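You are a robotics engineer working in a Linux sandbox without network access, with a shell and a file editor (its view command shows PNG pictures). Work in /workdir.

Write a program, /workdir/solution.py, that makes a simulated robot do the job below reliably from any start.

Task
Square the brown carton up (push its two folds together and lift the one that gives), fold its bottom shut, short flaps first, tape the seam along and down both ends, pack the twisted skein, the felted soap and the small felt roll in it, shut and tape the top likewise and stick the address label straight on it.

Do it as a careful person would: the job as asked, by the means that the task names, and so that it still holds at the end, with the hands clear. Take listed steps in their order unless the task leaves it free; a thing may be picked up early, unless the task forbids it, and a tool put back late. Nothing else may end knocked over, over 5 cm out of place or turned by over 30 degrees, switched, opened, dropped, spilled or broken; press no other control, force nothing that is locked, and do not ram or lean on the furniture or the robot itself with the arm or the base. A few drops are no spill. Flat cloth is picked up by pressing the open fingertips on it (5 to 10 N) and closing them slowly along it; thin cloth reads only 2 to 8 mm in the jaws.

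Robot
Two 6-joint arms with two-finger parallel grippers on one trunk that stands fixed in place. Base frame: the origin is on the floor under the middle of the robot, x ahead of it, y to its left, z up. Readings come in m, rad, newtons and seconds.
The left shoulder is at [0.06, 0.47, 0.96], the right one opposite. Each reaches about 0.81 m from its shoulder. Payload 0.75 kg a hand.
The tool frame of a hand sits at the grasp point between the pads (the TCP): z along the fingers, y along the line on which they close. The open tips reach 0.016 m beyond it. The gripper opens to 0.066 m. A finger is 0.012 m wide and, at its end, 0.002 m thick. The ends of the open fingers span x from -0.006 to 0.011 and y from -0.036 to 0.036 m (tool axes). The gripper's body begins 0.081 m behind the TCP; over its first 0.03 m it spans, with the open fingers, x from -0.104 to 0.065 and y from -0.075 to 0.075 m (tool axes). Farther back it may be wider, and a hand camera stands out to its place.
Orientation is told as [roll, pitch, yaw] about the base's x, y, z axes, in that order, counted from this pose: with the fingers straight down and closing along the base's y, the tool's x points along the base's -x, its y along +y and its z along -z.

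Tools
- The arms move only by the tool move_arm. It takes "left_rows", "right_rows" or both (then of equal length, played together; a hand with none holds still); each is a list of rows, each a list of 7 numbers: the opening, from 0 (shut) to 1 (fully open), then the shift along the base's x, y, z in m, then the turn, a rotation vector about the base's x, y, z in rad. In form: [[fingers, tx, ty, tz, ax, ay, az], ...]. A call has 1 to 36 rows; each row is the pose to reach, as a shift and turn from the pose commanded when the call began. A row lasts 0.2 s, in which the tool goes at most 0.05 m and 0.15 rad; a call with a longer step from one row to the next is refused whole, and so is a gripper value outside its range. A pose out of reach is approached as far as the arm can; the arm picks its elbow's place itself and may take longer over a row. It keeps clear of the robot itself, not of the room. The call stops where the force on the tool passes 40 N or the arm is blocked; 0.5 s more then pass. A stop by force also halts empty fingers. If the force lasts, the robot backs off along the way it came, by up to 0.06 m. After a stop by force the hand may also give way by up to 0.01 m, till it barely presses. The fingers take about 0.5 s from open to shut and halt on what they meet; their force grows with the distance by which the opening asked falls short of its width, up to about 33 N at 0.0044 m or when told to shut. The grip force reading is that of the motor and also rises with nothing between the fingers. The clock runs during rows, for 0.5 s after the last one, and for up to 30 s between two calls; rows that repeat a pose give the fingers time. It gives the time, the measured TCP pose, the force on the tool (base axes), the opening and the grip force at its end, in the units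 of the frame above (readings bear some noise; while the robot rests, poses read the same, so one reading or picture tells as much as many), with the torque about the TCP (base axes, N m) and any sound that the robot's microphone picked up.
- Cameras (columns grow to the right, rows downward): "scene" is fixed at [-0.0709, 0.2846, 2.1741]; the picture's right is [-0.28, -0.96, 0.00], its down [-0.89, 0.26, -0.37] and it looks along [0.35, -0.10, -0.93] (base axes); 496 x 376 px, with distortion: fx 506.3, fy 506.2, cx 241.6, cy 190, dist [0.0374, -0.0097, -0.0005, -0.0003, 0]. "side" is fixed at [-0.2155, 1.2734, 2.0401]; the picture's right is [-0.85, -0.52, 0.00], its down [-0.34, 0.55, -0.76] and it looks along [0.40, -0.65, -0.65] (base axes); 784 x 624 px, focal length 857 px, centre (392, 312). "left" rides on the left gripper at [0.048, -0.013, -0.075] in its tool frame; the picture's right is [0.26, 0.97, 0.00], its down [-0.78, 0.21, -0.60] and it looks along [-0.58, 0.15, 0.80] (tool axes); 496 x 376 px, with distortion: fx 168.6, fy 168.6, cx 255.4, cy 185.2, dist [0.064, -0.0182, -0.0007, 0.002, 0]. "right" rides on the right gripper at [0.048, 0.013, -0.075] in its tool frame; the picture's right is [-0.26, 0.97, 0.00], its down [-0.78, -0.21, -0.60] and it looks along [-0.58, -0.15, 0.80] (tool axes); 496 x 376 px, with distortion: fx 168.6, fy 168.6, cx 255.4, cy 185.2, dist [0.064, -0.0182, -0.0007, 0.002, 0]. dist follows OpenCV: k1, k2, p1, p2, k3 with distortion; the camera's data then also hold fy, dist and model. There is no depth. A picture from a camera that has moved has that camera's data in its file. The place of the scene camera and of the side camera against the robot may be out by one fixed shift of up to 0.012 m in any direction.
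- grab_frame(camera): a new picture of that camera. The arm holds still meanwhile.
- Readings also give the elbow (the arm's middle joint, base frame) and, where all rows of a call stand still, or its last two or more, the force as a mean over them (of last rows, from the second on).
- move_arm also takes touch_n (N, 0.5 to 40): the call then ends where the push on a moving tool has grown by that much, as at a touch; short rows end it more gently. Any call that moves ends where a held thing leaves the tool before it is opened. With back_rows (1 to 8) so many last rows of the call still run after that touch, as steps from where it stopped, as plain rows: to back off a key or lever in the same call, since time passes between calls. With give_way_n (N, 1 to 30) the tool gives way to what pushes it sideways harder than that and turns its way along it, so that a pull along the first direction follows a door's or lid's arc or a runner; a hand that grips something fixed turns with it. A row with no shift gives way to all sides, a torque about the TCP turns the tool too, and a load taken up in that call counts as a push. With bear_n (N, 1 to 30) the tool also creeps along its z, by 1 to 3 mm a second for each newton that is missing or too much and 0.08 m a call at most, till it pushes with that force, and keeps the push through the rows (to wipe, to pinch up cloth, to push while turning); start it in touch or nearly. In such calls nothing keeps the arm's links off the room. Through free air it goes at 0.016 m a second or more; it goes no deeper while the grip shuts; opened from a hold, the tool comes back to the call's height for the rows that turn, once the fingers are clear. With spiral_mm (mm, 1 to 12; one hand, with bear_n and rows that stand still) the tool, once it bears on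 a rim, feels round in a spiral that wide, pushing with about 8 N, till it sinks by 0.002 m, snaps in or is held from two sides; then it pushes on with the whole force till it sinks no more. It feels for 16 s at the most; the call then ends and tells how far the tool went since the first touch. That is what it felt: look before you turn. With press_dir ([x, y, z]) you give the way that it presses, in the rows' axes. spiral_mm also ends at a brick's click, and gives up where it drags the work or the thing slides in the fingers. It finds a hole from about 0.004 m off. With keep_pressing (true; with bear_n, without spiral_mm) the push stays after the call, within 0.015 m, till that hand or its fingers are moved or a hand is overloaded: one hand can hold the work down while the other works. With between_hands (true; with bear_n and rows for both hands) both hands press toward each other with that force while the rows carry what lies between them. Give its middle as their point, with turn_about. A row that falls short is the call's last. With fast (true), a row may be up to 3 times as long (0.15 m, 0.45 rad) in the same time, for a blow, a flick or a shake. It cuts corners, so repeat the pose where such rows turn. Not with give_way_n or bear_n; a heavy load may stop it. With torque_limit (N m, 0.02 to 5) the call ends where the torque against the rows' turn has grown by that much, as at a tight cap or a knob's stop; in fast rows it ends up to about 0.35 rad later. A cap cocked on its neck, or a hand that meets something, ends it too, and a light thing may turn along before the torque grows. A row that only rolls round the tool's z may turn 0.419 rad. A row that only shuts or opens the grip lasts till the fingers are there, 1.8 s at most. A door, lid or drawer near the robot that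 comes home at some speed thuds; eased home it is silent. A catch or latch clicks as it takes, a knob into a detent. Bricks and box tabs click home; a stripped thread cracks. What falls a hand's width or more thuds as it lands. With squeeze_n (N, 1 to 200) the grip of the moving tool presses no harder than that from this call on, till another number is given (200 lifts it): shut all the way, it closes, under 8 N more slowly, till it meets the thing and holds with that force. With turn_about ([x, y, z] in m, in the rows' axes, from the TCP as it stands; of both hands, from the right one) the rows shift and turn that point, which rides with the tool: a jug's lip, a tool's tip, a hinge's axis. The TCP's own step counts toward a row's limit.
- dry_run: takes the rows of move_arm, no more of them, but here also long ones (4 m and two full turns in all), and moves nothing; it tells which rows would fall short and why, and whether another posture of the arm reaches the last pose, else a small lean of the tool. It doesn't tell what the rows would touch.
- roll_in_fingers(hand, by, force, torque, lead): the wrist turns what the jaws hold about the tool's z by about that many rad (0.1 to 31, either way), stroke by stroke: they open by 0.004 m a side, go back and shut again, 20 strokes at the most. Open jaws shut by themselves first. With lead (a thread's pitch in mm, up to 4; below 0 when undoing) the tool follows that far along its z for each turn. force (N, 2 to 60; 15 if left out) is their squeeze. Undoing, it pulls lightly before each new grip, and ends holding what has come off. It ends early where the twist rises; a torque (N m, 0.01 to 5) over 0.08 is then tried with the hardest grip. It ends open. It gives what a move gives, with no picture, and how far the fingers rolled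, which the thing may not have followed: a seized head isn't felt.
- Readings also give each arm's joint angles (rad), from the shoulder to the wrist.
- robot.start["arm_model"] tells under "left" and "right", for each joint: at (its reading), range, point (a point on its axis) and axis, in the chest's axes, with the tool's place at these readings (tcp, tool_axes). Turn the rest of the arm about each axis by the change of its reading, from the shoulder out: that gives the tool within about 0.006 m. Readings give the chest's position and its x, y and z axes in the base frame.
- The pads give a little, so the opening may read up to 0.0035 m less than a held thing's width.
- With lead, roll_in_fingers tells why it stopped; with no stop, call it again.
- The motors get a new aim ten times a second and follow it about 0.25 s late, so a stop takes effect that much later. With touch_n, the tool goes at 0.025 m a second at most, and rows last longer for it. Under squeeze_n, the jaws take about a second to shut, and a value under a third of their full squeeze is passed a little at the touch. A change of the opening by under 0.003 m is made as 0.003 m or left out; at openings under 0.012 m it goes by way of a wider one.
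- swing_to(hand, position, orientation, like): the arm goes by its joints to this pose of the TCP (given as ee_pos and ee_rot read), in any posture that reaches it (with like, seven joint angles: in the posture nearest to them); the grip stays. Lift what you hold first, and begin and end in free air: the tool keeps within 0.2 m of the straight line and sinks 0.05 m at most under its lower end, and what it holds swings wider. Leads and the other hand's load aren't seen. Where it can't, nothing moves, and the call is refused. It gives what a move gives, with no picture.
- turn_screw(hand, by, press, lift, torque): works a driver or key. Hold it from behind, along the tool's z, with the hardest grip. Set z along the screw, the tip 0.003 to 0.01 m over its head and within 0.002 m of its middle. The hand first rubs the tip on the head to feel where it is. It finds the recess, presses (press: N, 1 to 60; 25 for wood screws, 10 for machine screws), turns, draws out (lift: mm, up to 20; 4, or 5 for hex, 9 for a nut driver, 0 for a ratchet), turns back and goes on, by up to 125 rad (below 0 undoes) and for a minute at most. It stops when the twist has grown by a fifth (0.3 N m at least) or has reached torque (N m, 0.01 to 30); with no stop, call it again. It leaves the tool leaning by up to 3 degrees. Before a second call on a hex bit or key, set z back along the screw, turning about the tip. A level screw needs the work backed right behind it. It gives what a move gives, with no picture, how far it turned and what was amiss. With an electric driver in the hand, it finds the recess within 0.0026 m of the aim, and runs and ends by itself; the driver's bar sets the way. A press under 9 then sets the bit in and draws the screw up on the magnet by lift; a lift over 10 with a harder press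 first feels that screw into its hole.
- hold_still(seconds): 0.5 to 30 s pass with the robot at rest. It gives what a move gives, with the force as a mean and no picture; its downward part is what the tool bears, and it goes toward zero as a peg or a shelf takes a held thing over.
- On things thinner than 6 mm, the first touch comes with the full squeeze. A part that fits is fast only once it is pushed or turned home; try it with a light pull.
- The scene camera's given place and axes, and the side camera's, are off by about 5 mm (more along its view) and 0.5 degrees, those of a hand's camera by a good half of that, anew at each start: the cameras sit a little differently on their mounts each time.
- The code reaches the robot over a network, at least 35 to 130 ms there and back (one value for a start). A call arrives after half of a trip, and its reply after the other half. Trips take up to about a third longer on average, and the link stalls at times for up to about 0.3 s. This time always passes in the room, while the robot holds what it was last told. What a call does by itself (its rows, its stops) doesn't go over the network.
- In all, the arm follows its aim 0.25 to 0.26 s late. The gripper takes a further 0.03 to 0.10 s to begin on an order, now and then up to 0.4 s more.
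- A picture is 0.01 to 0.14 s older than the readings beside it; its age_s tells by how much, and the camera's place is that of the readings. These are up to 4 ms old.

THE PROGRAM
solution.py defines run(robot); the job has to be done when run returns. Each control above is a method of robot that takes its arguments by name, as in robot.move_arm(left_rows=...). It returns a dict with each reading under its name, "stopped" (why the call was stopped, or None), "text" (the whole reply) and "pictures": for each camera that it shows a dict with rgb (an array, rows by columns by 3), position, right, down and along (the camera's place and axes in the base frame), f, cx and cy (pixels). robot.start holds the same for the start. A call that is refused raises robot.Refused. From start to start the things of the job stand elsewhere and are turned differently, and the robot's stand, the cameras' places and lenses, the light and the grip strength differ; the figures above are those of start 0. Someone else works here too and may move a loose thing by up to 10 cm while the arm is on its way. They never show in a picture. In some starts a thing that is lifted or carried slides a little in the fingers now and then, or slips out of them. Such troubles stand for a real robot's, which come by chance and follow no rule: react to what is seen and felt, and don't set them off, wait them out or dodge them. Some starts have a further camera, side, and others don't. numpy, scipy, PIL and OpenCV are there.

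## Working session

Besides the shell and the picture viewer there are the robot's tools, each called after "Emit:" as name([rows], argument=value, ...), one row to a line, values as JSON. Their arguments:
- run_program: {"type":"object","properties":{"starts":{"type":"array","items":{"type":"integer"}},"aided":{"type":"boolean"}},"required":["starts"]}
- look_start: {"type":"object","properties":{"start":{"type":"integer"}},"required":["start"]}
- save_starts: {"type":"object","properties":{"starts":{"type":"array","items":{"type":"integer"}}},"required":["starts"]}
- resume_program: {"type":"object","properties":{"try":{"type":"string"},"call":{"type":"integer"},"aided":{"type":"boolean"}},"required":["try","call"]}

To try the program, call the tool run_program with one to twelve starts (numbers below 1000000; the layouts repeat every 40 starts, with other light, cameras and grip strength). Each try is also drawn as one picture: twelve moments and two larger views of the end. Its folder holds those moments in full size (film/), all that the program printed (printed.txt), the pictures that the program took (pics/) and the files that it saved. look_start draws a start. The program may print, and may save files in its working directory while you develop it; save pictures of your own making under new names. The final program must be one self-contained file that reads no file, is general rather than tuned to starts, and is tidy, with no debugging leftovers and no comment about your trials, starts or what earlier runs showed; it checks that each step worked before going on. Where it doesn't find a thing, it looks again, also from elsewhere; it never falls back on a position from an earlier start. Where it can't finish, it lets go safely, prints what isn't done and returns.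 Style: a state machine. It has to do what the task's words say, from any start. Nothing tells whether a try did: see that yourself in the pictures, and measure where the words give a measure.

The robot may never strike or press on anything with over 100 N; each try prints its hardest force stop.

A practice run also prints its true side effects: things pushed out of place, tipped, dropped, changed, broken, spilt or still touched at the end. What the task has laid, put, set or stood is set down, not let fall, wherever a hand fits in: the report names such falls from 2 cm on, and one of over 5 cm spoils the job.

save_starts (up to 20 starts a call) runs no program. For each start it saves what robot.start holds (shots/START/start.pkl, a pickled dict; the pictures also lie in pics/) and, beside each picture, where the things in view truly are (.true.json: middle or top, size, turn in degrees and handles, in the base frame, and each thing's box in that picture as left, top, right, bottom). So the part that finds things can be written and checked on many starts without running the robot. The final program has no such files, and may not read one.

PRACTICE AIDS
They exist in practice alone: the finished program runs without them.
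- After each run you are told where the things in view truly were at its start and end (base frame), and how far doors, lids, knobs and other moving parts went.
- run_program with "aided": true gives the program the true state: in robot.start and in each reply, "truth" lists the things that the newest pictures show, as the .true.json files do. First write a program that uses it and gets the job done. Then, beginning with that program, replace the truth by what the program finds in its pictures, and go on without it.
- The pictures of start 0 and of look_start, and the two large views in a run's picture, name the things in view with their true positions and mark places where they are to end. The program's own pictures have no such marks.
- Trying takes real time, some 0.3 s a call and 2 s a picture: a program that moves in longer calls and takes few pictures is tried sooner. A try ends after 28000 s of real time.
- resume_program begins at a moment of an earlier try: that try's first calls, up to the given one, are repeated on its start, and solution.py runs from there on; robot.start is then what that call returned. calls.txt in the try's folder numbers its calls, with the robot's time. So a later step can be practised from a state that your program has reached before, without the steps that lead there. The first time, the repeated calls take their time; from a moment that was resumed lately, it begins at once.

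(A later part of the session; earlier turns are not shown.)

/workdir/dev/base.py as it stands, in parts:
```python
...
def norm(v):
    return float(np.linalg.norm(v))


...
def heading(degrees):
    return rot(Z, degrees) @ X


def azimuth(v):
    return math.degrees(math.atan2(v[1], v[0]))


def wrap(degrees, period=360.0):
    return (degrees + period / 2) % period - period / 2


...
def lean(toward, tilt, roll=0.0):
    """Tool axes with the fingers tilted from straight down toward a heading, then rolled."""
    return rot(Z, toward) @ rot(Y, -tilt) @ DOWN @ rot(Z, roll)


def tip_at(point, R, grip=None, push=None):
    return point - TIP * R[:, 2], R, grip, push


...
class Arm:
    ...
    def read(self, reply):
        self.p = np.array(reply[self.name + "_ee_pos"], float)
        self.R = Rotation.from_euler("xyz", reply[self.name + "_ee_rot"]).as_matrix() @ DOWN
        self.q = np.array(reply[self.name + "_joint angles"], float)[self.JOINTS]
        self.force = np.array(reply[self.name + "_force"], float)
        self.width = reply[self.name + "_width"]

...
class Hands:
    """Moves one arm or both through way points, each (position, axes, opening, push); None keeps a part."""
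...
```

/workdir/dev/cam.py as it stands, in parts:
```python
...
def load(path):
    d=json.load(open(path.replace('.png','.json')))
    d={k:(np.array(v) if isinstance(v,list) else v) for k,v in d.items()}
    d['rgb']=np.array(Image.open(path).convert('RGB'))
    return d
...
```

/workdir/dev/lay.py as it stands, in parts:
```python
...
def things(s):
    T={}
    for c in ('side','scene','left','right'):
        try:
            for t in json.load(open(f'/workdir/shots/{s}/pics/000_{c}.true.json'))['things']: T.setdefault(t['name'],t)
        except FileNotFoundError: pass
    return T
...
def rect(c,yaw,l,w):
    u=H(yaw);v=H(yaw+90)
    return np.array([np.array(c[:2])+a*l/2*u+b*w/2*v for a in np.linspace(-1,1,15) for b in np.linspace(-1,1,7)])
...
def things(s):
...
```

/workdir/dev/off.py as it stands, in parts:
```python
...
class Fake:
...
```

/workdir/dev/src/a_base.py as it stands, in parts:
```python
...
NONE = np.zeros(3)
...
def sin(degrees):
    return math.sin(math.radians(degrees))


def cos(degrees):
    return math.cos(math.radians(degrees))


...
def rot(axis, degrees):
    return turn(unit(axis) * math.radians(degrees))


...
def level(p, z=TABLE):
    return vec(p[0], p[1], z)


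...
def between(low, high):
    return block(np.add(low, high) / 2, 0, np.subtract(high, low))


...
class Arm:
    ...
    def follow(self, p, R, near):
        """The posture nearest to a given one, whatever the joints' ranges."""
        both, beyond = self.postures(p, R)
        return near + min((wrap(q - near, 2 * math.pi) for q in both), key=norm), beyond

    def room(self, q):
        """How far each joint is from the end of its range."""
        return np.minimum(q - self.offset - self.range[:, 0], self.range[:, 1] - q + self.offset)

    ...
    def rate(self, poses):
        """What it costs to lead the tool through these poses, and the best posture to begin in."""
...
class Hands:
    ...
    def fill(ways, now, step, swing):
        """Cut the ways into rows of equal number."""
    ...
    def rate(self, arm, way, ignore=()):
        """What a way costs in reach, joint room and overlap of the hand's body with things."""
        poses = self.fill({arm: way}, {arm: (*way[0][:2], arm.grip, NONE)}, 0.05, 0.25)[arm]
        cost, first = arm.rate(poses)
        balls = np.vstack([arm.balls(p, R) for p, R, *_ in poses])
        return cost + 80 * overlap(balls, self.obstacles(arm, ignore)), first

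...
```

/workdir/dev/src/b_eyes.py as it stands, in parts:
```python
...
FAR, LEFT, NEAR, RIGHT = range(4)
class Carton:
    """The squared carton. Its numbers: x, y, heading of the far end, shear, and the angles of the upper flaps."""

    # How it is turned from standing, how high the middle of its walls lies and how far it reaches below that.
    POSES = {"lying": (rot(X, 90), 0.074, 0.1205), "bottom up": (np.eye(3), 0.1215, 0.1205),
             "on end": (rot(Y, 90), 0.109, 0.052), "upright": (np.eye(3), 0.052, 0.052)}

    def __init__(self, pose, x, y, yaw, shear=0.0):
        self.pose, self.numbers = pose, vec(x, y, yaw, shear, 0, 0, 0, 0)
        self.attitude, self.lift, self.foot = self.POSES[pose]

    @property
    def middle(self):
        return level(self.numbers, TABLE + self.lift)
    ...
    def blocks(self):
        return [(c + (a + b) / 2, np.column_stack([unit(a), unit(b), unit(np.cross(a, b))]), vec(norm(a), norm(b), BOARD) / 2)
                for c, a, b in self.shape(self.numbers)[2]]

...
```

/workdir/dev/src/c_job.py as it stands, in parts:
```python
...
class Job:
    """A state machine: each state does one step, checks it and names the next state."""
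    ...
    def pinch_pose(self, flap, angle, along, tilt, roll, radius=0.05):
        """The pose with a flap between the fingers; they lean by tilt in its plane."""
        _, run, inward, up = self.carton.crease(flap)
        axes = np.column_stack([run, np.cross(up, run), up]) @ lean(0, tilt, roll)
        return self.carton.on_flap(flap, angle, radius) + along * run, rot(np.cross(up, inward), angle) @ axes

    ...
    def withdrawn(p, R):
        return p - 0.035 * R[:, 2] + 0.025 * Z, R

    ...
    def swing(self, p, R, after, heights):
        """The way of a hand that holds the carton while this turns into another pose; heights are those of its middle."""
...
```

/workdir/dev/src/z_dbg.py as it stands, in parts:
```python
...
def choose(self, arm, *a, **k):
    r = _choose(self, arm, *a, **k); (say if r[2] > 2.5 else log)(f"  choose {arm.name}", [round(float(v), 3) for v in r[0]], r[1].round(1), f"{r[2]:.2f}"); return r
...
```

```bash
cd /workdir; sed -n '/== take_gun/,$p' $(ls -d runs/*_start0 | tail -1)/log.txt | sed 's/W8[0-9] Wb9[0-9] //' | cut -c1-230 | tail -92
```

```text
== take_gun 130
  choose right [] [ 0.7  0.3  1.8 -0.7  0.7 -1.8] 0.09
 [131 219s travel:459] r [ 0.478 -0.205  0.886] e[0 1 0] r0 F[-2 -3  2] w0.0659
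  spot gun [ 0.523 -0.191 -3.079] 0.54 err [-8.  4.] -0
 [134 220s take_gun:1379] r [ 0.482 -0.207  0.793] e[ 0  0 -3] r0 F[1 1 2] w0.0659
 [135 222s take_gun:1380] r [ 0.482 -0.208  0.757] e[ 0 -1  1] r1 F[-4 -3  3] w0.0659
 [136 223s jaws:370] r [ 0.484 -0.207  0.758] e[2 0 2] r0 F[-1  0  3] w0.0216
 [137 226s take_gun:1387] r [ 0.48  -0.208  0.882] e[-1 -1 -4] r1 F[ 0  0 -9] w0.0216
== tape 137
  held 34 roller [0.153 0.035 0.109] q0.79
 [139 232s travel:459] r [ 0.58  -0.069  1.147] e[-2 -1  3] r0 F[-12  -7 -10] w0.0216
  held 36 roller [0.151 0.035 0.112] q0.77
 [141 236s roll_tape:1408] r [ 0.577 -0.063  1.033] e[ 1  1 -7] r1 F[ 5  4 -2] w0.0216
       bb90 bt4 fb90 lb90 rb95 c [0.385, -0.052, 0.861] -28 t90 ROLLER [155.  -3. -63.] psi -92 err [-8.  5.  1.] boxerr [-3. -0.] -0
  held 35 roller [0.152 0.034 0.112] q0.78
 [143 238s roll_tape:1408] r [ 0.552 -0.049  1.028] e[ 1  2 -7] r1 F[12  7 -4] w0.0216
       bb90 bt4 fb90 lb90 rb95 c [0.385, -0.052, 0.861] -28 t90 ROLLER [128.  -3. -68.] psi -93 err [-7.  4.  2.] boxerr [-3. -0.] -0
 [144 239s roll_tape:1408] r [ 0.538 -0.039  1.028] e[-7 10 -7] r4 F[14  5 -3] w0.0216
       bb90 bt4 fb90 lb90 rb95 c [0.385, -0.052, 0.861] -28 t90 ROLLER [122.  -2. -69.] psi -96 err [-7.  6.  1.] boxerr [-3. -0.] -0
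  held 36 roller [0.151 0.032 0.113] q0.77
 [146 241s roll_tape:1408] r [ 0.533 -0.036  1.056] e[-8  9 -9] r4 F[  6   0 -10] w0.0216
   heard: rip
       bb90 bt4 fb90 lb90 rb95 c [0.385, -0.052, 0.861] -28 t90 ROLLER [123.  -3. -42.] psi -98 err [-7.  5.  2.] boxerr [-3. -0.] -0
 [147 242s roll_tape:1408] r [ 0.519 -0.028  1.079] e[-8  9 -7] r4 F[12  4 -4] w0.0216
   heard: rip
       bb90 bt4 fb90 lb90 rb95 c [0.385, -0.052, 0.861] -28 t90 ROLLER [124.  -3. -19.] psi -103 err [-8.  6.  1.] boxerr [-3. -0.] -0
  held 35 roller [0.153 0.031 0.111] q0.79
 [149 244s roll_tape:1408] r [ 0.491 -0.013  1.102] e[-13  12   3] r4 F[11  6  0] w0.0216
   heard: rip
       bb90 bt4 fb90 lb90 rb95 c [0.385, -0.052, 0.861] -28 t90 ROLLER [116.   2.   7.] psi -111 err [-8.  5.  1.] boxerr [-3. -0.] -0
 [150 246s roll_tape:1408] r [ 0.467 -0.     1.105] e[-17  14  -3] r2 F[ 8 10 -2] w0.0216
       bb90 bt4 fb90 lb90 rb95 c [0.385, -0.052, 0.861] -28 t90 ROLLER [95.  4. 10.] psi -112 err [-7.  4.  1.] boxerr [-3. -0.] -0
 [151 247s roll_tape:1408] r [ 0.459 -0.001  1.102] e[-2  1 -2] r0 F[6 8 2] w0.0216
       bb90 bt4 fb90 lb90 rb95 c [0.385, -0.052, 0.861] -28 t90 ROLLER [97. -1. 11.] psi -116 err [-8.  3.  0.] boxerr [-3. -0.] -0
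  held 35 roller [0.152 0.032 0.111] q0.79
 [153 249s roll_tape:1408] r [0.44  0.005 1.099] e[ 2 -6 -3] r3 F[4 3 2] w0.0216
   heard: rip
       bb90 bt4 fb90 lb90 rb95 c [0.385, -0.052, 0.861] -28 t90 ROLLER [87. -9. 11.] psi -118 err [-9.  6.  0.] boxerr [-3. -0.] -0
  held 36 roller [0.15  0.031 0.114] q0.79
 [155 250s roll_tape:1408] r [0.425 0.017 1.105] e[ 4 -2  0] r1 F[-4 -6  1] w0.0216
   heard: rip
       bb90 bt4 fb90 lb90 rb95 c [0.385, -0.052, 0.861] -28 t90 ROLLER [45. -6. 11.] psi -111 err [-6.  6.  1.] boxerr [-3. -0.] -0
 [156 254s tape:1430] l [0.408 0.134 0.965] e[2 0 0] r0 F[ 4 -6  0] w0.0386
  choose left [-90.0] [ 0.5  0.7  0.9  0.8  1.5 -0. ] 0.06
 [157 257s travel:459] l [0.461 0.065 0.966] e[1 2 2] r1 F[-9  6 -2] w0.0
 [158 258s steady:1420] l [0.448 0.046 0.929] e[-3  0  2] r0 F[ 1 -1  2] w0.0
 [159 260s steady:1421] l [0.448 0.045 0.911] e[-3  0 -4] r1 F[-6  5 15] w0.0
  held 36 roller [0.15  0.031 0.114] q0.79
 [161 261s roll_tape:1408] r [0.4   0.032 1.105] e[ 6 -1 -1] r2 F[6 6 6] w0.0216
   heard: rip
       bb90 bt3 fb90 lb90 rb95 c [0.384, -0.052, 0.861] -28 t90 ROLLER [19. -4. 11.] psi -112 err [-7.  8.  1.] boxerr [-2. -0.] -0
 [162 264s roll_tape:1408] r [0.36  0.054 1.101] e[ 6 -1 -2] r2 F[1 0 5] w0.0216
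   heard: rip
       bb90 bt3 fb90 lb90 rb95 c [0.384, -0.052, 0.861] -28 t90 ROLLER [-8. -3. 12.] psi -118 err [-9.  8. -0.] boxerr [-2. -0.] -0
  held 35 roller [0.153 0.032 0.111] q0.79
 [164 266s roll_tape:1408] r [0.305 0.082 1.088] e[ 4 -2 -5] r2 F[ 1 -5  0] w0.0216
   heard: rip, rip
       bb90 bt3 fb90 lb90 rb95 c [0.384, -0.052, 0.861] -28 t90 ROLLER [-42.  -4.  11.] psi -127 err [-10.   6.  -2.] boxerr [-2. -0.] -0
 [165 268s roll_tape:1408] r [0.262 0.105 1.07 ] e[ 3 -2 -7] r3 F[-1 -9  0] w0.0216
   heard: rip
       bb90 bt3 fb90 lb90 rb95 c [0.384, -0.052, 0.861] -28 t90 ROLLER [-63.  -3.  10.] psi -137 err [-10.   3.  -1.] boxerr [-2. -0.] -0
  held 36 roller [0.151 0.031 0.114] q0.79
 [167 271s roll_tape:1408] r [0.218 0.133 1.042] e[ 4  3 -8] r3 F[  1 -10  -1] w0.0216
   heard: rip
       bb90 bt3 fb90 lb90 rb95 c [0.384, -0.052, 0.861] -28 t90 ROLLER [-84.  -2.  11.] psi -150 err [-10.   7.  -3.] boxerr [-2. -0.] -0
 [168 273s roll_tape:1408] r [0.188 0.147 1.031] e[ 1  2 -5] r1 F[  1 -11  -5] w0.0216
       bb90 bt3 fb90 lb90 rb95 c [0.384, -0.052, 0.861] -28 t90 ROLLER [-116.   -1.    1.] psi -150 err [-8.  7. -1.] boxerr [-2. -0.] -0
  held 36 roller [0.151 0.032 0.113] q0.79
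 [170 274s roll_tape:1408] r [0.196 0.144 1.021] e[ 7  1 -2] r4 F[-4  0 -1] w0.0219
   heard: rip
       bb90 bt3 fb90 lb90 rb95 c [0.384, -0.053, 0.861] -28 t90 ROLLER [-119.    3.  -21.] psi -145 err [-4.  3.  5.] boxerr [-2.  1.] -0
 [171 276s roll_tape:1408] r [0.197 0.143 0.999] e[8 0 1] r5 F[-5  3 -1] w0.0219
   heard: rip
       bb90 bt3 fb90 lb90 rb95 c [0.384, -0.053, 0.861] -28 t90 ROLLER [-118.    5.  -44.] psi -145 err [-5.  0.  5.] boxerr [-2.  1.] -0
  held 37 roller [0.148 0.04  0.116] q0.79
 [173 278s roll_tape:1408] r [0.195 0.143 0.961] e[ 5 -1  2] r5 F[-3 -5 -2] w0.0221
       bb90 bt3 fb90 lb90 rb95 c [0.384, -0.053, 0.861] -28 t90 ROLLER [-118.    0.  -79.] psi -146 err [-5.  4.  1.] boxerr [-2.  1.] -0
  held 38 roller [0.146 0.043 0.118] q0.79
 [175 280s roll_tape:1408] r [0.21  0.134 0.981] e[ 5 -1 -8] r4 F[-5 11 -8] w0.0221
       bb90 bt3 fb90 lb90 rb95 c [0.384, -0.053, 0.861] -28 t90 ROLLER [-117.   -2.  -75.] psi -139 err [-8.  6. -2.] boxerr [-2.  1.] -0
 [176 282s roll_tape:1408] r [0.238 0.119 1.015] e[ 2  1 -1] r3 F[-4 14 -4] w0.0221
       bb90 bt3 fb90 lb90 rb95 c [0.384, -0.053, 0.861] -28 t90 ROLLER [-123.    1.  -64.] psi -125 err [-7.  5. -1.] boxerr [-2.  1.] -0
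 [177 283s roll_tape:1408] r [0.213 0.13  1.017] e[ 0 -1  0] r1 F[  0 -11  -5] w0.0221
       bb90 bt2 fb90 lb90 rb95 c [0.384, -0.053, 0.861] -28 t90 ROLLER [-148.   -1.  -62.] psi -126 err [-7.  5. -0.] boxerr [-2.  1.] -0
 [178 285s tape:1433] r [0.227 0.126 1.141] e[ 1  2 -6] r1 F[ 0 -6 -9] w0.0221
   heard: snap
 [179 288s tape:1434] l [0.488 0.115 0.965] e[ 2  0 -6] r0 F[-2  0 -3] w0.0656
```

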